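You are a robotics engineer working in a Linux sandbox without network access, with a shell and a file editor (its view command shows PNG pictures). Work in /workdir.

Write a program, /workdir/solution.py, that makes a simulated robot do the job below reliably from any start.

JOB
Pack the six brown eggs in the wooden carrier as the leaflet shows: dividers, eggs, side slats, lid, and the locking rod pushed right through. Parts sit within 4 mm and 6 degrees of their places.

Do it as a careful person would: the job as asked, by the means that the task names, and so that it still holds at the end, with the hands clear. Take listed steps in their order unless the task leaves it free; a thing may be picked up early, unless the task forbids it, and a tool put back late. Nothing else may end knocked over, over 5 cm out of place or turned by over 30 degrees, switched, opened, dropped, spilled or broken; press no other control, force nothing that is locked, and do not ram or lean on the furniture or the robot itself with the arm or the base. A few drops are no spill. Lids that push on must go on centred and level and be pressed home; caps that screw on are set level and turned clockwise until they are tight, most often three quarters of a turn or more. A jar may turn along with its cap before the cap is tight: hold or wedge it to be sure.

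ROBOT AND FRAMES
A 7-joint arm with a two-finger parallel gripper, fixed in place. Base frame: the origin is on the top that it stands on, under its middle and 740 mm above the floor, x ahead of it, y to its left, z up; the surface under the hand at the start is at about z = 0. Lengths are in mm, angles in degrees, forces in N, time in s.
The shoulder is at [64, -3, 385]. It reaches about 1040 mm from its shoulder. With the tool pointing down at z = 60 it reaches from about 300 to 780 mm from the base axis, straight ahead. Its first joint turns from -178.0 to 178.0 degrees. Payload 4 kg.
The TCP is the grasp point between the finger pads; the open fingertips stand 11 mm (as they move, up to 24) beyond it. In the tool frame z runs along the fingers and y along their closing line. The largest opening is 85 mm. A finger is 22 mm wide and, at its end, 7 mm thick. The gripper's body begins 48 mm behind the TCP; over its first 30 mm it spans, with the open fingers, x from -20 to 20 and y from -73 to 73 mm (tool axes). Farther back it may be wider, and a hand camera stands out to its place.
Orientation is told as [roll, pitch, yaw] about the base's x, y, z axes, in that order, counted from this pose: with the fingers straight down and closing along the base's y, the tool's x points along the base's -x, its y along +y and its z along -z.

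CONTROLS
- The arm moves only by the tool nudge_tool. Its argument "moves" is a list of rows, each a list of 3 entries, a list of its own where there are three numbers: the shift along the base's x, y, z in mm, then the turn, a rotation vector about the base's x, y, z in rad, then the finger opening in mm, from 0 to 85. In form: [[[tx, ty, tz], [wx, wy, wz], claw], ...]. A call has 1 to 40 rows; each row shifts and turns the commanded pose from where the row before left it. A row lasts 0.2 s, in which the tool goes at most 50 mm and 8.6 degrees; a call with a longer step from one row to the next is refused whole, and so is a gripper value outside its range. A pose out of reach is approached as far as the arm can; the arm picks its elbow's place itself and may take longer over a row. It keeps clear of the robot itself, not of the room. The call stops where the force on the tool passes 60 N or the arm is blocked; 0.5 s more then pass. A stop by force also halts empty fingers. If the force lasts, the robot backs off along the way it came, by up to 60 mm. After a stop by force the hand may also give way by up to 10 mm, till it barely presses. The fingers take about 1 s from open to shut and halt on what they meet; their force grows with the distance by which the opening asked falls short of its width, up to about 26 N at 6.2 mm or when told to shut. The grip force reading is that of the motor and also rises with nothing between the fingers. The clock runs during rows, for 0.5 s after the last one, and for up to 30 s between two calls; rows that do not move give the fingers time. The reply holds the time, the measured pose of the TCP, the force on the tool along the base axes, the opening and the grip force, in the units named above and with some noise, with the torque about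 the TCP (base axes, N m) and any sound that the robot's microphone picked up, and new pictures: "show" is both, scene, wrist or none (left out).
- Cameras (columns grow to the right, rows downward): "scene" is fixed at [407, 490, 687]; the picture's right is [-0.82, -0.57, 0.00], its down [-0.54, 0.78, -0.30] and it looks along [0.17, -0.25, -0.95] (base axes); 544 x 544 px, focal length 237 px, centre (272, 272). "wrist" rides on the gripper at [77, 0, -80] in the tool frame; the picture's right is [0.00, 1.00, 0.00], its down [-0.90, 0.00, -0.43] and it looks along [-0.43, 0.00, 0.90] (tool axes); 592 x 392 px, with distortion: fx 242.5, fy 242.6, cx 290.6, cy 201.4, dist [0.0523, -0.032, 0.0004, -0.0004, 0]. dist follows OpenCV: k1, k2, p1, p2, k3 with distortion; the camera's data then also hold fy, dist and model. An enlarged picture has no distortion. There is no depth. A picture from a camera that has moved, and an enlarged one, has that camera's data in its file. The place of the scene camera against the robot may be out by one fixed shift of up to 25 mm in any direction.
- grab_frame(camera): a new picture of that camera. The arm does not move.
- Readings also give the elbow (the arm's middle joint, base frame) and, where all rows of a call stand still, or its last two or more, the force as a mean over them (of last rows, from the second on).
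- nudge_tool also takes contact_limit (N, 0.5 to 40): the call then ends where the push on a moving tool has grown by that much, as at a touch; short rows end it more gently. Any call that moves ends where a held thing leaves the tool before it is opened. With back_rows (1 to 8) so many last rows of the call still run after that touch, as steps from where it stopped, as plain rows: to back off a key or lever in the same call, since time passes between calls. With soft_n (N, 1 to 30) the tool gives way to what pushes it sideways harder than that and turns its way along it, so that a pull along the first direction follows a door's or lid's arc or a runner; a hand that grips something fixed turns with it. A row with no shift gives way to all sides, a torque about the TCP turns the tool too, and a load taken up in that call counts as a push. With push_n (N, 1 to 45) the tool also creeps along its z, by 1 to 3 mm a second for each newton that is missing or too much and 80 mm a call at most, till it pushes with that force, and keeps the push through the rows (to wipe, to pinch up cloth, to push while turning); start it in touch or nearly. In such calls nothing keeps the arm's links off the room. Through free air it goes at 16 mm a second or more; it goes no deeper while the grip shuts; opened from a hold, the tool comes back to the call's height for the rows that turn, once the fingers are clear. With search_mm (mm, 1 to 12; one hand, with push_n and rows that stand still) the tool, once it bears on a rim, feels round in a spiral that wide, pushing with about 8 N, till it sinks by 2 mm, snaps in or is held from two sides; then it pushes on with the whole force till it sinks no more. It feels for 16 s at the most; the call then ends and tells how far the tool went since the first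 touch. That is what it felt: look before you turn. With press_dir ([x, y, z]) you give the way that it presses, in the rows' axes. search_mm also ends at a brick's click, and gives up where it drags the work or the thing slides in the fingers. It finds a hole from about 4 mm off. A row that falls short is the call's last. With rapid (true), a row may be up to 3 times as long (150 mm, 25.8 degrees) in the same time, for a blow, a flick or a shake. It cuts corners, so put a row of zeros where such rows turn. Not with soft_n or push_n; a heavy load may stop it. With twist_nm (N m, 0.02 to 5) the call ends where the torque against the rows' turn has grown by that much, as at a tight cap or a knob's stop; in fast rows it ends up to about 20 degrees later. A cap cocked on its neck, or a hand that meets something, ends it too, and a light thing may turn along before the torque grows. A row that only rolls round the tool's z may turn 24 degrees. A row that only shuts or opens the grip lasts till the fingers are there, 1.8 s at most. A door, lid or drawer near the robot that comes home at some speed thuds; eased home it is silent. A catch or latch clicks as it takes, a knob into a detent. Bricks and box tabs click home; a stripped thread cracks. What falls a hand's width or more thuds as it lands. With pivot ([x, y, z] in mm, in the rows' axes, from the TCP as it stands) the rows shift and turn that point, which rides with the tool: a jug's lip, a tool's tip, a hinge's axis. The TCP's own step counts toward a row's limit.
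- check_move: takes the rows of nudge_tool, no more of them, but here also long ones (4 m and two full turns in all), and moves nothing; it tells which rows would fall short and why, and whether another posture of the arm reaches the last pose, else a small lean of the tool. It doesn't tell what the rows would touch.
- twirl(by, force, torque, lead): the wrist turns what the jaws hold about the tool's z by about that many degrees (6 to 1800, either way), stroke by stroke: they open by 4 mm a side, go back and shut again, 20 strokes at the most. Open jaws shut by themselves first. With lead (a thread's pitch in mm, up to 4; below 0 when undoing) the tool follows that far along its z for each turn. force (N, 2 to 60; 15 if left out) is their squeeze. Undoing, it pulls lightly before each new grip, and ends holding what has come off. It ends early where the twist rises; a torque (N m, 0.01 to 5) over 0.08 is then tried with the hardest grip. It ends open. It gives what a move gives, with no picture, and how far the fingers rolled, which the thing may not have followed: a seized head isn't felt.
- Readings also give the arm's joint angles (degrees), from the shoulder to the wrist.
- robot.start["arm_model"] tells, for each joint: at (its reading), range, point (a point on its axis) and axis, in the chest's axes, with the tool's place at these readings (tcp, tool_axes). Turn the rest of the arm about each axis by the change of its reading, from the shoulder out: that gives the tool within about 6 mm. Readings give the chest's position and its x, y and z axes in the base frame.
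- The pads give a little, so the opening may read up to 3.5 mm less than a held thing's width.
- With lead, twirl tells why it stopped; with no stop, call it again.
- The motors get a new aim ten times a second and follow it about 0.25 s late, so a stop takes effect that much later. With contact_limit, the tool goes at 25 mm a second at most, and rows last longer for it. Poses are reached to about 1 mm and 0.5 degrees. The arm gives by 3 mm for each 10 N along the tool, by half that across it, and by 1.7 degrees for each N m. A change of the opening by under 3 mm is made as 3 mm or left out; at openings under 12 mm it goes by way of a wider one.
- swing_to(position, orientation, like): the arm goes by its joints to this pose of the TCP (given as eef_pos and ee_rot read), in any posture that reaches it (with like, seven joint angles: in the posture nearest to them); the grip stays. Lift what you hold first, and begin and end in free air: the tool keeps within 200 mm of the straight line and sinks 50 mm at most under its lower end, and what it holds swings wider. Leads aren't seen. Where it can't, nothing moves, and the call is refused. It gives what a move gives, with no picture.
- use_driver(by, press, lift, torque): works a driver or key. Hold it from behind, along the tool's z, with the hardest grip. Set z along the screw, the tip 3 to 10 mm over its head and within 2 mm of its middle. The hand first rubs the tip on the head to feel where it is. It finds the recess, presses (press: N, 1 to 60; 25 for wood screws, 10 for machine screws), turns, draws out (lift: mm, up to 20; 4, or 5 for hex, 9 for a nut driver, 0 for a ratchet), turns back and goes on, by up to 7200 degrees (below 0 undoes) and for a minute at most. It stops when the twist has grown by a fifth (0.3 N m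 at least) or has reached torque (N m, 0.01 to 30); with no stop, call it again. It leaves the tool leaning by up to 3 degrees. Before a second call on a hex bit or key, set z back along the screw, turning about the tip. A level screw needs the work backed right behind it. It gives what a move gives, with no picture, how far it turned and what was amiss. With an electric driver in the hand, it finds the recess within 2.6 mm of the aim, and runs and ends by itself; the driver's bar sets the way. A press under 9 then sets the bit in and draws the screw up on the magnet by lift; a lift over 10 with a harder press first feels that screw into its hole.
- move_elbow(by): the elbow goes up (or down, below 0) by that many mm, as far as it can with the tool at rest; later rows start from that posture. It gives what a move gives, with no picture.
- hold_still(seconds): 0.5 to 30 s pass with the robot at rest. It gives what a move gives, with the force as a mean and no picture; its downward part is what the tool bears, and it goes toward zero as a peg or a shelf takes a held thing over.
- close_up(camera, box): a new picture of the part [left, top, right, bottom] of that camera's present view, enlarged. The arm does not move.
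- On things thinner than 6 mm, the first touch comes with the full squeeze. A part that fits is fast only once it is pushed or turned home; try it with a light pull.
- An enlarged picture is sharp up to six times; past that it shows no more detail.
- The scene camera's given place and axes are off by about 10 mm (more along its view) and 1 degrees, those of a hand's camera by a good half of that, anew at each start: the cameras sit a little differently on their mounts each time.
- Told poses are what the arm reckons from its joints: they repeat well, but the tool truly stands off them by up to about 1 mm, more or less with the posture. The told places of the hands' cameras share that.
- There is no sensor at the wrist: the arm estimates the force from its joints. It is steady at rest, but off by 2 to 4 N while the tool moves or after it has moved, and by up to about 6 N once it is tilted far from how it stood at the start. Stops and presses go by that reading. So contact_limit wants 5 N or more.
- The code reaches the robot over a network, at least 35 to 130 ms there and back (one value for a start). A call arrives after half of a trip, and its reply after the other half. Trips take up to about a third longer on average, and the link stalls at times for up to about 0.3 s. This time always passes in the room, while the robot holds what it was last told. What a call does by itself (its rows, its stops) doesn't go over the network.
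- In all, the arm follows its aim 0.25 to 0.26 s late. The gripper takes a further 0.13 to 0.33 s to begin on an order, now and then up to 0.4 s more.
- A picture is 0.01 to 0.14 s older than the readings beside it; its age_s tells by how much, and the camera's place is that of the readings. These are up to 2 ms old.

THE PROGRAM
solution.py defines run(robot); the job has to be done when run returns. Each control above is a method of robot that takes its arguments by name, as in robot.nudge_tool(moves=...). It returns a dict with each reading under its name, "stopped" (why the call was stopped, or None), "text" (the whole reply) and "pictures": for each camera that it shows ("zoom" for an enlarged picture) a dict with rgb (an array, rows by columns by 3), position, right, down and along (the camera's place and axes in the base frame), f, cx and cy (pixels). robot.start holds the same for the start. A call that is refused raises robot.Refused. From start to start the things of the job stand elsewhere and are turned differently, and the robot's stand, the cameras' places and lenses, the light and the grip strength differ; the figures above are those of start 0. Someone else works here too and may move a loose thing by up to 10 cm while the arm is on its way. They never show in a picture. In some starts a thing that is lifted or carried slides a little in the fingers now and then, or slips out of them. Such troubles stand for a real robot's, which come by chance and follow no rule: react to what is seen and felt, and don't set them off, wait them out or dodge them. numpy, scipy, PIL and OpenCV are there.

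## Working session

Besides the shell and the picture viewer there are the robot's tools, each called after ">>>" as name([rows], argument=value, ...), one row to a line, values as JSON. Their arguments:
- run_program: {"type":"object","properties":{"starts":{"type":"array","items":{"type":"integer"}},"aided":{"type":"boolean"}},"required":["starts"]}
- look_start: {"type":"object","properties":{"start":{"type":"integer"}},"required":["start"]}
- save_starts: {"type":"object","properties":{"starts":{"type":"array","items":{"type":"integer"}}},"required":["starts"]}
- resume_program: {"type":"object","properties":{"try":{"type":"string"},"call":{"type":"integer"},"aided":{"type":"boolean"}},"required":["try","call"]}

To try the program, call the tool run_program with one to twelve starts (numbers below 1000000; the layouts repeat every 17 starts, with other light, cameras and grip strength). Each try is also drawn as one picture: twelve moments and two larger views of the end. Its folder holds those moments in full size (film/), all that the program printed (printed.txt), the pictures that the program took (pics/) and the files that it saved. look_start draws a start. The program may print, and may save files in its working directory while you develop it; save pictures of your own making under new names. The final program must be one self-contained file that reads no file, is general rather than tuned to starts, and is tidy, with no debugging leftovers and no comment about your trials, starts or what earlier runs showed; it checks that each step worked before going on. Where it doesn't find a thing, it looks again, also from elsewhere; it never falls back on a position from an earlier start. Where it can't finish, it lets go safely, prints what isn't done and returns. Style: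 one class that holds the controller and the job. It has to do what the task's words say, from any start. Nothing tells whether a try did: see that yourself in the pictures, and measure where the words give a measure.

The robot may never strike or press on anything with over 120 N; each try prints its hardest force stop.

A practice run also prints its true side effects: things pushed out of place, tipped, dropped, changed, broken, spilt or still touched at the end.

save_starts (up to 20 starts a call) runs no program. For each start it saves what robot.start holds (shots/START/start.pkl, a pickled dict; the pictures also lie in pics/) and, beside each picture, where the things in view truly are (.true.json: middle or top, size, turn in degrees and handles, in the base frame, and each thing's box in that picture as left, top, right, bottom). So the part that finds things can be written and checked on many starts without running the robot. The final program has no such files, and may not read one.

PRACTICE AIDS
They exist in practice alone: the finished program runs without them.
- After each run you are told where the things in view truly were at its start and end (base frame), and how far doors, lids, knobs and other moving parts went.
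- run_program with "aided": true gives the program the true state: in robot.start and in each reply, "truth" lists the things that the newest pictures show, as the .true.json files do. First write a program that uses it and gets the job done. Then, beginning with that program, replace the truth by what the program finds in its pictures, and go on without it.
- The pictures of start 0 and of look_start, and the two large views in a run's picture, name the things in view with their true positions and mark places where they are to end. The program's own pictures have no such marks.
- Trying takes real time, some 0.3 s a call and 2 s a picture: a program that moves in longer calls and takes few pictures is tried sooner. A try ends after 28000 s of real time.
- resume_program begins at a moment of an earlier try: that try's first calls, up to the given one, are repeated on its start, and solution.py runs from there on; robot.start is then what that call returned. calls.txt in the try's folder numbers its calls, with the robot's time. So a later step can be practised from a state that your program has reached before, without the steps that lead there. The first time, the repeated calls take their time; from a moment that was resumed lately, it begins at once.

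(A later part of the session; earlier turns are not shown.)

```bash
cd /workdir; sed -n 420,790p src/5_job.py
```

```text
        return [egg for egg, *views in zip(eggs, *shots) if not self.refine(egg, views, (3, 3, 1, 12, 12, 0.01), 5)]

    def straighten_eggs(self):
        """Looks over the packed eggs, and packs anew any that has been jolted out of its seat."""
        for _ in range(12):
            eggs = [thing for thing in self.things if thing.kind == "egg"]
            unseen = self.see_eggs(eggs)
            amiss = unseen or [egg for egg in eggs if not self.is_seated(egg, egg.seat)]
            if not amiss:
                return
            seat, amiss[0].seat = amiss[0].seat, None
            if unseen:
                self.look_over("egg")
            self.pack("egg", self.place_egg, seat, [(self.carrier.pose @ seat)[:3, 3]])
        raise RuntimeError("an egg keeps leaning in its cell")

    def on_board(self, egg):
        in_cup = self.lean_of(egg.pose) < 10 and abs(egg.pose[2, 3] - RESTS["egg"][0][0]) < 3.5
        return in_cup and not self.in_carrier(egg)

    def study_egg(self, egg):
        """Looks closely at an egg from two sides, which also tells its point from its blunt end."""
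        shots = [self.look_at(egg, self.bearing_of(egg.pose[:3, 3]), 220, 20, aside) for aside in (-90, 90)]
        fits = []
        for egg.pose in (egg.pose, self.upended("egg", egg.pose)):
            for span in (10, 4):
                egg.pose, support = self.fit(egg, shots, (6, 6, 6, 25, 25, 0.01), span)
            fits.append((support + 0.03 * egg.pose[2, 2], egg.pose))
        support, egg.pose = max(fits, key=lambda each: each[0])
        if support < 0.45:
            raise RuntimeError("it has rolled away")

    def fetch_egg(self, egg, seat):
        if not self.on_board(egg):
            self.study_egg(egg)
        for _ in range(4):
            if not self.on_board(egg):
                self.stand_egg(egg)
                self.study_egg(egg)
        bearing = self.bearing_of(egg.pose[:3, 3])
        self.upright_egg(egg, bearing)
        tilt = next((each for each in range(0, 45, 2)
                     if self.reachable(self.raised(self.egg_grasp(egg, bearing, each), 30))), None)
        if tilt is None or not self.on_board(egg):
            raise RuntimeError("it does not stand within reach")
        self.approach(egg, self.inv(egg.pose) @ self.egg_grasp(egg, bearing, tilt), 56, (4, 4, 0.3, 0.01, 0.01, 0.01))
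        self.take(egg, self.egg_grasp(egg, bearing, tilt), 37.5)
        side = np.sign((self.inv(self.carrier.pose) @ egg.pose)[1, 3])
        self.carry_low(self.over(self.pose((max(seat[0, 3], 0), 105 * side, EGG_SEAT_Z))))
        self.see_held(self.shapes["egg"].corners)
        self.carry_low(self.over_cup(seat))

    def carry_low(self, target):
        """Carries the held egg to above the target, gently and no higher than it takes to clear all things."""
        egg = self.held
        shell = self.apply(egg.in_hand, self.shapes["egg"].edges[:, :3])
        for height in np.linspace(135, TRAVEL_Z + 5, 6):
            start, end = self.overhead(self.command, height), self.overhead(target, height)
            if all(min(self.gap(self.apply(tool, shell), egg), self.clearance(tool, self.width, egg)) > 3
                   for tool in self.line(start, end, 8)):
                break
        self.reach(start, 8)
        self.reach(end, 12)

    def fallen_egg_grasp(self, egg):
        """A grip on a fallen egg, at best round its waist and from its point; with its width and the opening."""
        def cost(grip):
            tool, short = grip
            _, across, along = egg.pose[:3, 2] @ tool[:3, :3]
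            return along + 2 * abs(across) + short / 20 + 0.5 * tool[2, 2]

        grips = [(self.backed(self.hand(egg.pose[:3, 3], heading, tilt), self.tip_length(41) + short), short)
                 for heading, tilt, short in product(range(0, 360, 10), range(-20, 41, 10), (-5, 3, 8, 12.5))]
        for tool, short in sorted(grips, key=cost):
            lengthwise = (egg.pose[:3, 2] @ tool[:3, 1]) ** 2
            width = 2 * np.sqrt(np.interp(lengthwise, (0, 1), (EGG_RADIUS ** 2, EGG_HALF ** 2)))
            if self.free(tool, width + 8, egg):
                return self.inv(egg.pose) @ tool, width * min(1, 1.09 - 0.017 * short), width + 8
        raise RuntimeError("it lies where the fingers cannot get at it")

    def stand_egg(self, egg):
        """Takes a fallen egg, and stands it as upright as it can in a free cup of the egg board."""
        board = self.find("board")
        grasp, thickness, opening = self.fallen_egg_grasp(egg)
        self.approach(egg, grasp, opening, (3, 3, 3, 3, 3, 0.01))
        self.take(egg, egg.pose @ grasp, thickness)
        self.lift(70)
        shots = [self.shoot(self.apply(self.tool @ egg.in_hand, self.shapes["egg"].corners)), self.scene_shot(egg)]
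        self.refine(egg, shots, (4, 4, 4, 15, 15, 0.01), 6)
        egg.in_hand = self.inv(self.tool) @ egg.pose
        cups = [cup for cup in self.apply(board.pose, PLACES["board"]) if self.gap(cup[None], egg) > 19]
        cups.sort(key=np.linalg.norm)
        for share, turn, cup in product(np.linspace(1, 0, 9), sorted(range(-120, 121, 30), key=abs), cups):
            pose = self.hand((0, 0, 0), self.bearing_of(cup) + turn) @ egg.in_hand
            pose[:3, 3] = cup
            tool = self.turned(pose, share * self.turn_between(pose[:3, 2], (0, 0, 1)), cup) @ self.inv(egg.in_hand)
            if self.free(tool, opening, egg, 3):
                break
        else:
            raise RuntimeError("there is no free cup to stand it in")
        self.travel(self.raised(tool, 35))
        self.move(tool, 5, contact_limit=8)
        self.let_go(opening)

    def regrip_egg(self, egg):
        """Takes a leaning egg up from its cup again, with the hand leaning half as far."""
        heading = self.yaw_of(self.carrier.pose)
        self.upright_egg(egg, heading)
        egg.pose[2, 3] = EGG_SEAT_Z
        roll, pitch, _ = np.clip(self.turn_of(self.pose(yaw=-heading) @ egg.pose) / 2, -7, 7)
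        grasps = [self.egg_grasp(egg, heading, -pitch * share, roll * share) for share in (1, 0.5, 0)]
        tool = next((each for each in grasps if self.clearance(each, 49, egg) > 0.5), grasps[-1])
        self.grip(49)
        self.travel(self.raised(tool, 40))
        self.take(egg, tool, 37.5)
        self.lift(20)

    def over_cup(self, seat):
        """The tool pose that sets the held egg in its cup, as upright and as low as the room for the hand allows."""
        upright = self.over(self.pose((*self.egg_trim, -0.5)) @ seat)
        centre, axes = self.apply(upright, self.held.in_hand[:3, 3]), self.carrier.pose[:3, :3]
        back = self.turn_of(self.hand((0, 0, 0), self.yaw_of(self.carrier.pose)) @ self.inv(upright)) @ axes
        shares = np.linspace(0, 1, 6)
        options = [(back * (first, second, 1), rise)
                   for first, second, rise in product(shares, shares, (0, 1, 2, 4, 7, 11))]
        for turn, rise in sorted(options, key=lambda option: np.hypot(*option[0][:2]) + 8 * option[1]):
            tool = self.raised(self.turned(upright, axes @ turn, centre), rise)
            if all(self.clearance(self.raised(tool, by), 45, self.held) > -0.3 for by in (-1.2, 20)):
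                return tool
        raise RuntimeError("it lies too deep in the fingers")

    def seat_egg(self, seat):
        """Measures the held egg above its cell, where both cameras see it well, and sets it down."""
        self.reach(self.raised(self.over_cup(seat), 40), 8, contact_limit=10)
        self.see_held(self.shapes["egg"].corners)
        tool = self.over_cup(seat)
        if not all(self.move(self.raised(tool, by), 5, contact_limit=9) for by in (35, 2.5)):
            raise RuntimeError("it met something on its way into the cell")
        self.settle(self.raised(tool, 2.5), [self.held.in_hand[:3, 3]], (0.3, 0.3, 0.5))
        self.move(self.raised(self.command, -2.5))
        self.let_go(45)

    # ------------------------------------------------------------- lid and rod

    def place_lid(self, lid, seat):
        grips = [(-90, 0, 16)] + [(0, tilt, 69.4) for tilt in range(0, 31, 5)]
        for (heading, tilt, thickness), turn in ((grip, turn) for grip in grips for turn in (0, 180)):
            grasp = self.backed(self.hand((0, 0, 10 + tilt / 5), heading, tilt), self.tip_length(thickness))
            if self.reachable(self.raised(lid.pose @ self.pose(yaw=turn) @ grasp, 30)):
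                lid.pose = lid.pose @ self.pose(yaw=turn)
                break
        else:
            raise RuntimeError("it is out of reach")
        opening = min(OPEN, thickness + 20)
        self.approach(lid, grasp, opening)
        self.take(lid, lid.pose @ grasp, thickness)
        self.lift(30)
        mouth = POST_Z - END_WALL_Z
        for attempt in range(4):
            self.bring(seat, mouth + 8, self.shapes["lid"].corners)
            self.settle(self.over(seat, mouth + 2), self.apply(lid.in_hand, [(-85, 0, 0), (85, 0, 0)]), (0.4, 0.4, 1))
            self.ease_down(mouth + 3, 0.6 * attempt * self.carrier.pose[:3, 0])
            if self.tool[2, 3] < self.over(seat, 4)[2, 3]:
                self.let_go(opening)
                return self.check_seated(lid, seat)
            self.lift(self.over(seat, mouth + 12)[2, 3] - self.command[2, 3])
        raise RuntimeError("it does not go down over the posts")

    def rod_seat(self, tip, pitch=0.0, yaw=0.0):
        """The rod's pose in the carrier with its tip at that x, slanted about the first bore."""
        return self.pose((-90, 0, BORE_Z), yaw, pitch) @ self.pose((tip - 25, 0, 0))

    def tip_of(self, pose):
        """Where in the carrier the tip of a rod at that pose is."""
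        return self.apply(self.inv(self.carrier.pose) @ pose, (115, 0, 0))

    def threaded(self, thing):
        """Whether the thing is a rod that passes through the carrier's first bore."""
        along, *aside = self.apply(self.inv(thing.pose) @ self.carrier.pose, (-90, 0, BORE_Z))
        return thing.kind == "rod" and abs(along) < 115 and np.hypot(*aside) < 5

    def unrolled(self, pose):
        return self.pose(pose[:3, 3], self.yaw_of(pose), -np.degrees(np.arcsin(pose[2, 0])))

    def rolled(self, pose, grasp, rod, room):
        """The rod's pose, rolled no farther than it takes for the hand to have reach and room; else None."""
        poses = (self.unrolled(pose) @ self.pose(roll=roll)
                 for roll in sorted(range(-40, 41, 4), key=lambda angle: abs(angle - 1) * (1 + (angle < 0))))
        return next((each for each in poses if self.free(each @ grasp, ROD_OPENING, rod, room)), None)

    def rod_grasp(self, rod):
        """A grip for which there is reach and room, as near the rod's middle as may be."""
        deep = product([(10, 8)], (0, -10), (-10, 5, 20, 35))
        shallow = sorted(product([(6, 1), (3, 1)], (0, -10, -20, 15), (-10, 5, 20, 35, 48, 60)), key=lambda o: o[2])
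        for (depth, room), tilt, along in chain(deep, shallow):
            grasp = self.backed(self.hand((along, 0, 0), 0, tilt), self.tip_length(12) - depth)
            pose = self.rolled(rod.pose, grasp, rod, room)
            if pose is not None:
                rod.pose = pose
                return grasp
        raise RuntimeError("it is out of reach")

    def place_rod(self, rod, seat):
        if not self.threaded(rod):
            self.start_rod(rod)
        for _ in range(5):
            tip = self.see_rod(rod)
            if tip > self.apply(seat, (115, 0, 0))[0] - 1.7:
                return
            self.advance_rod(rod, tip)
        raise RuntimeError("it does not go right through")

    def start_rod(self, rod):
        """Takes the rod by its middle, slides it into the first post and leaves it hanging there."""
        grasp = self.rod_grasp(rod)
        self.approach(rod, grasp, ROD_OPENING, (4, 3, 3, 0.01, 1, 1))
        self.take(rod, rod.pose @ grasp, 12)
        self.lift(28)
        # The knob may lie under the plate that the robot stands on.
        overlap = self.corners_of(self.stand)[:, 0].max() + 15 - self.corners_of(rod)[:, 0].min()
        self.move(self.pose((max(overlap, 0), 0, 0)) @ self.command, 10, contact_limit=10)
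        zoom = [(20, 0, 0), (140, 0, 20), (140, 0, -20)]
        for _ in range(4):
            self.check_carrier()
            before = self.rolled(self.carrier.pose @ self.rod_seat(-105), grasp, rod, 3)
            if before is None:
                raise RuntimeError("there is no room for it before the carrier")
            roll = self.inv(self.carrier.pose @ self.rod_seat(-105)) @ before
            self.bring(self.rod_seat(-105) @ roll, 0, zoom)
            tip_and_middle = self.apply(rod.in_hand, [(115, 0, 0), (0, 0, 0)])
            self.settle(self.over(self.rod_seat(-99) @ roll), tip_and_middle, (2, 0.5, 0.5))
            if all(self.feed_rod(rod, self.rod_seat(tip) @ roll, zoom) for tip in (-83, -60)):
                tip = 4 + rod.in_hand[0, 3]
                if self.move(self.over(self.rod_seat(tip) @ roll), 5, contact_limit=10):
                    self.move(self.over(self.rod_seat(tip, -7) @ roll))
                    return self.let_go(ROD_OPENING)
            self.reach(self.over(self.rod_seat(-108) @ roll), 5)
        raise RuntimeError("it does not go into the first post")

    def feed_rod(self, rod, seat, zoom):
        """Moves the rod on. Tells whether its tip is in the bore, with neither carrier nor rod having given way."""
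        if not self.move(self.over(seat), 2, contact_limit=9):
            return False
        shots, known = self.held_shots(zoom), self.carrier.pose
        if self.shows_carrier(shots[1]):
            steady = self.see_carrier(shots[1:]) and self.farthest_shift(self.carrier, known) < 4
        else:
            support = self.fit(self.carrier, shots[:1], (1.5, 1.5, 0.3, 0.03, 0.03, 0.3), 3)[1]
            steady = support > 0.3 or not self.shows_carrier(shots[0])
        return steady and self.tip_of(self.fit(rod, shots, (12, 0.5, 1, 0.01, 1, 0.3), 16)[0])[0] > -91

    def see_rod(self, rod):
        """Measures the rod in the carrier from the side. Gives the x of its tip."""
        shots = [self.look_at(rod, self.yaw_of(self.carrier.pose) - 90, 230, 20),
                 self.shoot(self.corners_of(self.carrier)), self.scene_shot(rod)]
        if not self.see_carrier(shots, 10):
            raise RuntimeError("the carrier is no longer where it was")
        tip, fits = self.tip_of(rod.pose)[0], []
        for pitch in (-8, 0):
            rod.pose = self.carrier.pose @ self.rod_seat(tip, pitch)
            fits.append(self.fit(rod, shots, (15, 4, 3, 0.01, 3, 4), 16))
        rod.pose, support = max(fits, key=lambda each: each[1])
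        if support < 0.45:
            raise RuntimeError("it is not to be seen in the carrier")
        rod.pose = self.unrolled(rod.pose)
        return self.tip_of(rod.pose)[0]

    def advance_rod(self, rod, tip):
        """Takes the rod between the posts, where the camera sees its tip, and feeds it through the second post."""
        for along in (37, 45, 53, 62, 72, 82, 92, 99, 106, 20):
            tool = self.backed(rod.pose @ self.hand((along, 0, 0), 0), self.tip_length(12) - 7)
            if tip - 115 + along > -68 and self.clearance(tool, ROD_OPENING, rod) > 0.3:
                break
        else:
            raise RuntimeError("there is no room to take it between the posts")
        self.grip(ROD_OPENING)
        self.travel(self.backed(tool, 40))
        self.take(rod, tool, 12)
        rod.origin = None
        if tip < 79:
            self.move(self.over(self.rod_seat(tip)), 2, contact_limit=12)
        for _ in range(3 if tip < 88 else 0):
            self.reach(self.over(self.rod_seat(79)), 4, contact_limit=10)
            self.see_held([(along + 20, 0, 0), (135, 0, 20), (135, 0, -20)])
            if np.linalg.norm(self.tip_of(rod.pose)[1:] - (0, BORE_Z)) < 1.2:
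                break
        self.move(self.over(self.rod_seat(min(110.8, 185 - along))), 2, contact_limit=9)
        self.let_go(ROD_OPENING)

    # ----------------------------------------------------------------- the job

    def put_back(self):
        """Sets what is still held down where it was taken from, and draws the open hand back."""
        part = self.held
        if self.holding() and part.origin is not None:
            tool = part.origin @ self.inv(part.in_hand)
            with suppress(RuntimeError, self.robot.Refused):
                if np.linalg.norm((tool - self.tool)[:3, 3]) > 25:
                    self.travel(self.raised(tool, 90))
                if self.move(self.raised(tool, 10), 5, contact_limit=8):
                    self.ease_down(10, 1.3 * tool[:3, 1])
        self.let_go(self.width + 10 if part else self.claw)

    def pack(self, kind, place, seat, last_seen=()):
        """Finds a part and puts it in its seat. After a mishap it looks at everything anew and begins again."""
        for _ in range(10):
            part = self.find(kind, last_seen)
            start = self.middle_of(part)
            try:
                if not self.is_seated(part, seat):
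                    place(part, seat)
                part.seat = seat
                return
            except (RuntimeError, self.robot.Refused) as trouble:
                print(f"Trouble with the {NAMES[kind]}: {trouble}.")
                if self.blocks > 1:
                    raise RuntimeError("something unknown is in the way of the arm") from trouble
                if self.held:
                    part.pose = self.tool @ part.in_hand
                places = [self.middle_of(part), start]
                self.put_back()
                places += [self.middle_of(thing) for thing in [part, *self.loose(kind)]]
                last_seen = [np.array([*point[:2], 30]) for point in places]
                self.look_over(kind)
        raise RuntimeError(f"the {NAMES[kind]} could not be put in its place")

    def look_over(self, kind):
        """Forgets where the loose parts of a kind and their holder were, and checks on the carrier and the rest."""
        self.forget([thing for thing in self.things if thing.seat is None
                     and HOLDERS.get(thing.kind, thing.kind) in (HOLDERS.get(kind, kind), "rod rest")])
        with suppress(RuntimeError):
            self.check_carrier()
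        # The hand keeps clear of a known thing, and it is not mistaken for a fallen part.
        for other in ("rack", "rod", "lid", "board"):
            if other != kind:
                self.follow_leads(other, self.tiles, RESTS[other][:1])
        for rod in self.loose("rod"):
            self.things.append(self.thing("rod rest", self.pose((*rod.pose[:2, 3], 0), self.yaw_of(rod.pose))))

    def run(self):
        steps = [("long", self.place_plate, self.pose((0, 0, FLOOR_Z)))]
        steps += [("short", self.place_plate, self.pose((x, 0, FLOOR_Z), -90)) for x in (-NOTCH_X, NOTCH_X)]
        steps += [("egg", self.place_egg, self.pose((*cell, EGG_SEAT_Z))) for cell in CELLS]
        steps += [("slat", self.place_plate, self.pose((0, y, CELL_WALL_Z))) for y in (GROOVE_Y, -GROOVE_Y)]
        steps += [("lid", self.place_lid, self.pose((0, 0, END_WALL_Z))), ("rod", self.place_rod, self.rod_seat(111))]
        try:
            self.move(self.overhead(self.command, SWING_Z))
            self.study_carrier()
            while steps:
                self.pack(*steps[0])
                if [step[0] for step in steps[:2]] == ["egg", "slat"]:
                    self.straighten_eggs()
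                steps.pop(0)
            print("The carrier is packed and locked.")
        except (RuntimeError, self.robot.Refused) as trouble:
            print(f"Stopped: {trouble}. Not done: {', '.join(NAMES[step[0]] for step in steps)}.")
            self.put_back()
        self.move(self.overhead(self.command, 260))


def run(robot):
    EggPacker(robot).run()
```

```bash
cd /workdir; cat tail.py; cat var.py; cat fl2.sh; cat eg4.py; wc runs/034_start120/printed.txt; ls runs/034_start120 | head; ls -la runs/034_start120/*.pkl
```

```text
import pickle as _pk, traceback as _tb
np.set_printoptions(suppress=True, precision=2, linewidth=200)
_N = {"carrier": "egg carrier", "long": "long divider", "short": "short divider", "slat": "side slat", "egg": "brown egg", "lid": "carrier lid", "rod": "locking rod"}
def _six(T): return np.array([*T[:3, 3], *Rotation.from_matrix(T[:3, :3]).as_euler("ZYX", degrees=True)])
def _moved(s, t, T): t.pose = T; return t
def _who(): return [f.name for f in _tb.extract_stack() if f.name not in ("fit", "refine", "_who")][-1]
class _Spy:
    def __init__(s, robot):
        s.r = robot; s.start = robot.start; s.Refused = robot.Refused; s.n = 0; s.truth = robot.start.get("truth") or []; s.seen = set(); s.note(s.truth, False)
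    def note(s, truth, show=True):
        for t in truth or []:
            key = (t["name"], *t["centre"], t["tilt"])
            if not any(o[0] == key[0] and np.abs(np.subtract(o[1:], key[1:])).max() < 2 for o in s.seen):
                s.seen.add(key)
                if show: print("   TRUTH", t["name"], [int(c) for c in t["centre"]], t["yaw"], t["tilt"])
    def __getattr__(s, name):
        def call(**k):
            s.n += 1
            try: r = getattr(s.r, name)(**k)
            except s.Refused as e: print("REFUSED", name, str(k)[:200], e); raise
            if "eef_pos" in r:
                extra = {a: b for a, b in r.items() if a not in ("stopped", "text", "time_s", "eef_pos", "ee_rot", "ft_force", "torque", "width", "grasp_force", "joint angles", "elbow", "chest position", "chest axes", "pictures", "truth", "mean force") and "joints allow" not in a}
                print(f" #{s.n} {name[:5]} t{r['time_s']} p{r['eef_pos']} r{r['ee_rot']} F{r['ft_force']} M{r['torque']} w{r['width']} g{r['grasp_force']} q{[int(a) for a in r['joint angles']]}", r["stopped"] or "", extra or "")
            if r.get("truth") and r.get("pictures"): s.truth = r["truth"]; s.note(s.truth)
            return r
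        return call
class Dev(EggPacker):
    shots = []
    def shoot(s, *a, **k):
        sh = super().shoot(*a, **k); sh.id = len(s.shots)
        s.shots.append(dict(vars(sh), smooth={}, rgb=None, fits=[], call=s.robot.n, truth=s.robot.truth, held=s.held and (s.held.kind, s.held.in_hand), fix=dict(s.camera_fix), things=[(t.kind, t.pose.copy()) for t in s.things])); return sh
    def fit(s, thing, shots, spread, span):
        T0 = thing.pose; T, sup = super().fit(thing, shots, spread, span)
        if not getattr(s, "quiet", False):
            print(f"  fit {thing.kind} {[h.id for h in shots]} {_who()} sup {sup:.2f} ev {EggPacker.evidence(s, _moved(s, thing, T), shots) if _who() in ("approach", "check_seated", "see_rod") else 0:.2f}{_moved(s, thing, T0) and ""} d{_six(s.inv(thing.pose) @ T)} -> {_six(T)}", ("hand " + str(_six(np.diag([1, -1, -1, 1]) @ s.inv(s.tool) @ T))) if thing is s.held else "")
            for h in shots: s.shots[h.id]["fix"] = dict(s.camera_fix); s.shots[h.id]["fits"].append((thing.kind, T, s.visible_edges(thing, T, h)))
        return T, sup
    def settle(s, *a, **k):
        n = s.robot.n; e = super().settle(*a, **k); print("  settle", s.robot.n - n, e.round(2).tolist()); return e
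    def _q(name):
        def f(s, *a, **k):
            was = getattr(s, "quiet", False); s.quiet = True
            try: return getattr(EggPacker, name)(s, *a, **k)
            finally: s.quiet = was
        return f
    def calibrate(s, shots):
        s.quiet = True; ok = super().calibrate(shots); s.quiet = False; print("CAL", ok, _six(s.camera_fix["wrist"]), _six(s.carrier.pose)); return ok
    def apparent_carrier(s, shot):
        was = getattr(s, "quiet", False); s.quiet = True; r = super().apparent_carrier(shot); s.quiet = was
        if not was: print("CAL scene", shot.id, round(r[1], 2))
        return r
    def note(s, guesses, shots, spread, *a):
        n = len(s.things); s.quiet = True; s.log = []; super().note(guesses, shots, spread, *a); s.quiet = False
        print("  cand", [h.id for h in shots], *[f"{k}:{sup:.2f}{[int(v) for v in _six(T)]}".replace(" ", "") for sup, k, T in sorted(s.log, key=lambda e: -e[0])[:9]])
        for t in s.things[n:]:
            print("  noted", t.kind, _six(t.pose))
            for h in shots: s.shots[h.id]["fits"].append((t.kind, t.pose, s.visible_edges(t, t.pose, h)))
    cands = []
    def evidence(s, thing, shots, *a):
        v = super().evidence(thing, shots, *a)
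        m = s.middle_of(thing); name = dict(_N, rack="slotted board", board="egg board")[thing.kind]
        d = min([np.linalg.norm(m - t["centre"]) for h in shots for t in s.shots[h.id]["truth"] if t["name"] == name] + [999])
        s.cands.append(dict(kind=thing.kind, pose=thing.pose, shots=[h.id for h in shots], v=v, d=d, things=[(t.kind, t.pose.copy()) for t in s.things]))
        if not s.quiet: print("  evid", thing.kind, round(v, 2)); return v
        if not any(T is thing.pose for _, _, T in s.log): s.log.append((v, thing.kind + "*" * int(d < 3.5), thing.pose))
        if ORACLE: v = 0.6 + v / 3 if d < (3.5 if s.carrier else 15) else 0
        return v
    dropped = {}
    def bring(s, seat, by, zoom):
        kind = s.held.kind; key = (kind, len([t for t in s.things if t.seat is not None]))
        rng = np.random.default_rng(int(abs(s.views["scene"]["position"][0]) * 100) + key[1] + SEED)
        if key not in s.dropped and rng.random() < DROPS.get(kind, 0):
            s.dropped[key] = 1; u = rng.uniform(0, 1); s.move(s.raised(s.command, u * (TRAVEL_Z - s.command[2, 3])))
            print("DROP", kind, round(u, 2), s.tool[:3, 3], "call", s.robot.n); s.claw = min(85, s.width + 9); s.move(s.raised(s.command, 25), 8); raise RuntimeError("dropped")
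        s.dropped[key] = 1
        return super().bring(seat, by, zoom)
    def carry_low(s, target):
        key = ("egg", len([t for t in s.things if t.seat is not None]))
        rng = np.random.default_rng(int(abs(s.views["scene"]["position"][0]) * 100) + key[1] + SEED)
        if key not in s.dropped and rng.random() < DROPS.get("egg", 0):
            s.dropped[key] = 1; u = rng.uniform(0.35, 1.0); L = s.line(s.command, target, 5); super().carry_low(L[int(u * len(L))])
            if LOW: s.move(s.raised(s.command, -75), 5, contact_limit=6); s.move(s.raised(s.command, 3))
            c = s.claw; print("DROP egg", round(u, 2), s.tool[:3, 3], "call", s.robot.n); s.grip(min(85, s.width + 10)); s.move(s.overhead(s.command, 140)); s.grip(c); raise RuntimeError("dropped")
        s.dropped[key] = 1; super().carry_low(target); print("  carried at", s.tool[2, 3])
    def lay_on_post(s, *a): print("LAY_ON_POST call", s.robot.n); return super().lay_on_post(*a)
    def stand_egg(s, *a): print("STAND_EGG call", s.robot.n); return super().stand_egg(*a)
    def survey(s, turn): print("SURVEY", turn); return super().survey(turn)
    def find(s, kind, last_seen=()): print("FIND", kind, len(last_seen)); return super().find(kind, last_seen)
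    def find_carrier(s): print("REFIND carrier"); return super().find_carrier()
    def pack(s, kind, place, seat, *a):
        if kind not in KINDS: return
        try: super().pack(kind, place, seat, *a)
        except RuntimeError as e:
            if not DROPS: raise
            raise
        t = next(t for t in s.things if t.seat is seat); print("RESULT", kind, _six(s.inv(s.carrier.pose @ seat) @ t.pose), "call", s.robot.n)
def run(robot):
    d = Dev(_Spy(robot))
    try: d.run()
    except Exception:
        print("ERROR", _tb.format_exc().replace("\n", " | ")[-330:]); d.robot.grab_frame(camera="scene"); d.shoot()
    _pk.dump(d.cands, open("cands.pkl", "wb")); _pk.dump(robot.start, open("start.pkl", "wb")); _pk.dump(d.shots, open("shots.pkl", "wb")); print(" \n" * 1500)
KINDS = ("long", "short", "egg", "slat", "lid", "rod")
ORACLE = False
SEED = 0
LOW = False
DROPS = {}
#!/bin/bash
# fl2.sh RUN from to [pattern]
awk -v a=$2 -v b=$3 '/^ #/{n=substr($1,2)+0} n>=a && n<=b' runs/$1/printed.txt | grep -E "${4:-.}" | grep -v '^ *$' | sed -E 's/  */ /g; s/ M\[[^]]*\]//; s/ q\[[^]]*\]//; s/ ev 0.00//; s/ t[0-9.]+ / /; s/; the commanded.*//; s/\[ /[/g; s/, /,/g; s/(\.[0-9])[0-9]+/\1/g' | cut -c1-${5:-150}
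import pickle,glob,sys,numpy as np,re
for d in sum([sorted(glob.glob(f'runs/{r}_*')) for r in sys.argv[1:]],[]):
    try: S=pickle.load(open(d+'/shots.pkl','rb'))
    except Exception: continue
    res=[(l.split()[1],int(l.split()[-1])) for l in open(d+'/printed.txt') if l.startswith('RESULT')]
    eg=[c for k,c in res if k=='egg']
    if not eg: continue
    print(d[5:],' '.join(k[:2]+str(c) for k,c in res[3:]))
    cells=[(x,y) for x in(-57.85,0,57.85) for y in(-28.85,28.85)]
    out=[]
    for n,c0 in enumerate(eg):
        last=None;o=[]
        for s in S:
            if s['call']<c0-2: continue
            C=[p for k,p in s['things'] if k=='carrier']
            if not C: continue
            p=(C[0]@(*cells[n],35,1))[:3]
            T=[t['tilt'] for t in s['truth'] if t['name']=='brown egg' and np.linalg.norm(t['centre']-p)<8]
            if T and (last is None or abs(T[0]-last)>1): last=T[0];o.append(f"{last}@{s['call']}" if o else str(last))
        out.append(' '.join(o))
    print('    ',' | '.join(out))
   9780  179802 1125079 runs/034_start120/printed.txt
calls.txt
cands.pkl
film
film.png
pics
printed.txt
shots.pkl
solution.py
start.pkl
-rw-r--r-- 1 agent agent 11875170 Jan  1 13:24 runs/034_start120/cands.pkl
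-rw-r--r-- 1 agent agent 48111270 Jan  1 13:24 runs/034_start120/shots.pkl
-rw-r--r-- 1 agent agent  1588797 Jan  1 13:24 runs/034_start120/start.pkl
```

```bash
cd /workdir; grep -n "place_egg\|Trouble" runs/034_start120/printed.txt | head -30 | cut -c1-200
```

```text
623:Trouble with the egg: it keeps leaning in its cell.
1044:Trouble with the egg: it keeps leaning in its cell.
1507:Trouble with the egg: it keeps leaning in its cell.
1917:Trouble with the egg: it keeps leaning in its cell.
2081:Trouble with the egg: the fingers missed it.
2463:Trouble with the egg: it keeps leaning in its cell.
2989:Trouble with the egg: it keeps leaning in its cell.
3217:Trouble with the egg: it keeps leaning in its cell.
3273:Trouble with the egg: it is no longer where it was.
3516:Trouble with the egg: it keeps leaning in its cell.
3599:Trouble with the egg: the fingers met something on their way to it.
3659:Trouble with the egg: the fingers met something on their way to it.
3720:Trouble with the egg: the fingers met something on their way to it.
4186:Trouble with the egg: it keeps leaning in its cell.
4471:Trouble with the egg: it keeps leaning in its cell.
4956:Trouble with the egg: it keeps leaning in its cell.
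5036:Trouble with the egg: it lies where the fingers cannot get at it.
5169:Trouble with the egg: it is no longer where it was.
5489:Trouble with the egg: it keeps leaning in its cell.
5831:Trouble with the egg: it keeps leaning in its cell.
5978:Trouble with the egg: it has rolled away.
6011:Trouble with the egg: it has rolled away.
6045:Trouble with the egg: it has rolled away.
6079:Trouble with the egg: it has rolled away.
6899:Trouble with the egg: it keeps leaning in its cell.
7138:Trouble with the egg: it keeps leaning in its cell.
7380:Trouble with the egg: it keeps leaning in its cell.
7738:Trouble with the egg: it keeps leaning in its cell.
8008:Trouble with the egg: it keeps leaning in its cell.
8055:Trouble with the egg: it lies where the fingers cannot get at it.
```

```bash
cd /workdir; sed -n 1,630p runs/034_start120/printed.txt | grep -E "CAL|RESULT|TRUTH brown|fit egg|Trouble" | sed -E 's/  */ /g; s/ ev 0.00//; s/(\.[0-9])[0-9]+/\1/g; s/\[ /[/g' | cut -c1-190
```

```text
CAL True [-3.1 -0.0 -4.0 0.3 0.3 -0.4] [454.1 45.3 -0.6 51.1 -0.0 -0.0]
CAL scene 16 0.9
CAL scene 17 0.8
RESULT long [0.4 -0.4 2.2 0.0 -0.0 -0.2] call 102
RESULT short [1.7 1.0 -0.9 -0.0 0.2 -0.0] call 152
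RESULT short [1.5 -0.5 -0.5 -0.3 0.1 -0.0] call 192
 fit egg [67] approach sup 0.9 ev 0.8 d[-0.6 0.1 -0.0 -0. 0. -0. ] -> [652.0 181.8 35.8 17.0 0. -0. ] 
 fit egg [68] approach sup 0.9 ev 0.8 d[-0.0 0.5 -0.1 0. 0. -0. ] -> [651.8 182.3 35.6 17.0 0. -0. ] 
 TRUTH brown egg [534, -19, 107] 65.0 1
 fit egg [69, 70, 71] see_held sup 0.8 d[-0.4 0.0 -0.1 0. 0.0 0. ] -> [535.4 -19.1 104.6 50.9 -0.0 0.1 ] hand [-0.8 0.0 -30.6 -0.2 -0.1 0. ]
 fit egg [69, 70, 71] see_held sup 0.8 d[-0.5 0.0 -0.2 -0. 0.2 -0.0] -> [535.3 -19.2 104.5 50.9 0.1 0.0] hand [-0.9 0.0 -30.7 -0.2 0.0 -0.0]
 TRUTH brown egg [440, -18, 76] 65.0 1
 fit egg [72, 73, 74] see_held sup 0.8 d[0.0 0.0 -0.0 0. -0. -0.0] -> [441.8 -17.8 74.2 50.9 0.1 0.0] hand [-0.9 0.0 -30.8 -0.2 0.0 -0.0]
 fit egg [72, 73, 74] see_held sup 0.9 d[-0.0 0.0 -0.1 0. -0.2 -0.4] -> [441.8 -17.8 74.1 50.9 -0.0 -0.4 ] hand [-0.9 0.0 -30.9 -0.2 -0.1 -0.4]
 TRUTH brown egg [438, -16, 35] 64.0 7
 fit egg [76, 78, 80, 81] see_eggs sup 0.8 d[-0.9 0.8 -1.8 -0.2 6.9 -4.5] -> [440.1 -17.6 32.2 50.6 7.0 -4.5] 
 TRUTH brown egg [440, -18, 75] 64.0 7
 fit egg [82, 83, 84] see_held sup 0.4 d[0.7 -0.1 -0.2 0. -0.0 -0. ] -> [441.7 -18.8 74.3 51.3 0.1 0.1 ] hand [0.7 -0.1 -32. -0.2 3.4 -2.1]
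 fit egg [82, 83, 84] see_held sup 0.9 d[0.9 0.1 -2. 0.3 -10.5 -3.0] -> [441.6 -18.5 72.5 51.6 -10.3 -2.9] hand [0.8 0.0 -33.7 0.5 -7.0 -5.1]
 TRUTH brown egg [438, -16, 35] 62.0 4
 fit egg [86, 88, 90, 91] see_eggs sup 0.7 d[-1.2 0.9 -2.1 -0. 6.4 -1.0] -> [439.9 -17.4 31.6 51.1 6.4 -1.2] 
 TRUTH brown egg [440, -17, 75] 62.0 5
 fit egg [92, 93, 94] see_held sup 0.6 d[1.0 -0.1 -0.4 0. -0.0 -0.0] -> [442.3 -17.7 73.9 50.8 0.0 -0.0] hand [1.0 -0.1 -31.3 -0.2 3.1 -0.6]
 fit egg [92, 93, 94] see_held sup 0.9 d[0.9 0.1 -1.7 0.2 -6.2 -4.0] -> [442.1 -17.7 72.6 51.1 -6.0 -4.0] hand [0.8 0.0 -32.6 0.0 -2.9 -4.6]
 fit egg [96, 98, 100, 101] see_eggs sup 0.8 d[-1.1 -0.5 -2.2 -0.0 1.3 -1.4 ] -> [441.0 -18. 32.2 51.3 1.2 -1.2] 
RESULT egg [0.9 1.1 -2.4 0.0 1.2 -1.2] call 318
 fit egg [102] approach sup 0.8 ev 0.8 d[-0.1 0.2 -0.0 0. 0. -0. ] -> [691.6 117.8 36.4 10.5 0. 0. ] 
 fit egg [103] approach sup 0.9 ev 0.9 d[-0.2 0.4 -0.1 -0. 0. -0. ] -> [691.3 118.2 36.2 10.5 0. 0. ] 
 TRUTH brown egg [534, -22, 106] 72.0 1
 fit egg [104, 105, 106] see_held sup 0.7 d[-0.4 0.0 -0.5 -0. 0.0 -0. ] -> [536.4 -22.2 104.2 51.1 0.0 -0.1 ] hand [-0.9 0.0 -30.9 0.0 -0.0 -0. ]
 fit egg [104, 105, 106] see_held sup 0.7 d[-0.6 0. -0.8 0. 0.5 0.2] -> [536.3 -22.4 103.9 51.1 0.5 0.1] hand [-1.1 0. -31.2 0.0 0.4 0.2]
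 TRUTH brown egg [395, 19, 76] 72.0 0
 fit egg [107, 108, 109] see_held sup 0.8 d[-0.0 -0.0 -0.1 0. -0.0 -0.0] -> [396.7 19.0 74.3 51.1 -0.2 -0.0] hand [-1.1 -0.0 -31.4 0.0 0.4 0.2]
 fit egg [107, 108, 109] see_held sup 0.9 d[-0.2 0.0 -0.5 0.0 -1.1 -0.6] -> [396.5 18.8 73.9 51.1 -1.3 -0.6] hand [-1.4 0.0 -31.8 0.0 -0.7 -0.3]
 TRUTH brown egg [392, 20, 35] 71.0 7
 fit egg [111, 113, 115, 116] see_eggs sup 0.7 d[-2.7 0.3 -2.3 -0.0 -2.5 1.6] -> [394.3 17.9 32.0 51.1 -2.5 1.7 ] 
 TRUTH brown egg [395, 18, 70] 71.0 8
 fit egg [117, 118, 119] see_held sup 0.3 d[0.3 -0.4 -0.0 0. -0.0 0. ] -> [397.1 17.5 74.0 51.2 0.0 0.0] hand [-0.1 -0.4 -31.3 -0.0 -1.1 0.9]
 fit egg [117, 118, 119] see_held sup 0.7 d[1.6 -1.0 -3.1 0. -5.4 -1.1] -> [398.3 18.1 70.9 51.2 -5.4 -1.0] hand [1.1 -1.0 -34.4 -0.1 -6.6 -0.1]
 TRUTH brown egg [393, 20, 35] 71.0 9
 fit egg [121, 123, 125, 126] see_eggs sup 0.6 d[-1.8 0.5 -1.4 0.0 1.8 5.8] -> [395.1 18.2 34.2 51.2 1.6 5.8] 
 TRUTH brown egg [396, 18, 75] 71.0 13
 fit egg [127, 128, 129] see_held sup 0.4 d[0.2 -0.6 0.0 -0. -0. -0.0] -> [398.1 17.3 74.1 51.2 -0.0 -0.2] hand [-0.0 -0.6 -32.2 -0. 0.8 2.6]
 fit egg [127, 128, 129] see_held sup 0.8 d[1.4 -0.7 -0.7 -0.4 2.5 -11.8] -> [398.9 18.1 73.3 50.8 2.4 -12.1] hand [1.0 -0.6 -33.1 -0.3 3.4 -9.2]
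 fit egg [131, 133, 135, 136] see_eggs sup 0.7 d[-3.1 1.1 -2.0 -0.3 -5.7 6.0] -> [394.6 17.1 32.3 51.1 -5.7 4.0] 
 TRUTH brown egg [395, 17, 74] 69.0 9
 fit egg [137, 138, 139] see_held sup 0.6 d[0.5 -0.7 -0.0 0. -0.0 -0.0] -> [397.9 16.7 74.0 51.3 -0.2 0.0] hand [0.6 -0.7 -31.8 0.0 -2.7 1.8]
 fit egg [137, 138, 139] see_held sup 0.8 d[0.4 -0.5 -1.4 0.1 -2.7 -8.0] -> [397.7 16.7 72.5 51.4 -2.9 -7.9] hand [0.5 -0.4 -33.2 0.1 -5.4 -6.1]
 TRUTH brown egg [393, 19, 35] 69.0 5
 fit egg [141, 143, 145, 146] see_eggs sup 0.7 d[-1.7 2.2 -2.2 -0.1 -3.4 3.4] -> [394.9 17.5 31.8 51.1 -3.4 3.6] 
 fit egg [147, 148, 149] see_held sup 0.7 d[0.7 -0.6 -0.1 0. -0.0 -0.0] -> [398.6 15.7 74.5 51.4 0.0 -0.1] hand [0.4 -0.6 -31.5 -0.1 -1.7 1.5]
 fit egg [147, 148, 149] see_held sup 0.9 d[0.8 -0.3 -1.4 -0.0 0.1 -8.2 ] -> [398.4 15.9 73.1 51.3 0.2 -8.3] hand [0.4 -0.2 -32.8 -0.1 -1.5 -6.6]
 fit egg [151, 153, 155, 156] see_eggs sup 0.7 d[-1.9 2.1 -1.8 -0.0 -1.1 5.7] -> [394.7 17.4 32.3 51.1 -1.3 5.7] 
 fit egg [157, 158, 159] see_held sup 0.6 d[0.8 -0.6 0.0 0. -0.0 -0.0] -> [399.0 15.6 75.0 51.4 0.0 -0.1] hand [1.0 -0.6 -31.5 0.0 -0.6 2.6]
 fit egg [157, 158, 159] see_held sup 0.8 d[0.7 -0.5 -1.2 0.2 -3.4 -6.7] -> [398.8 15.6 73.8 51.6 -3.4 -6.8] hand [0.9 -0.4 -32.8 0.1 -4.1 -4.0]
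 fit egg [161, 163, 165, 166] see_eggs sup 0.6 d[-1.3 3.1 -1.1 0.1 2.7 5.0] -> [394.9 17.6 33.6 51.5 2.7 4.8] 
Trouble with the egg: it keeps leaning in its cell.
```

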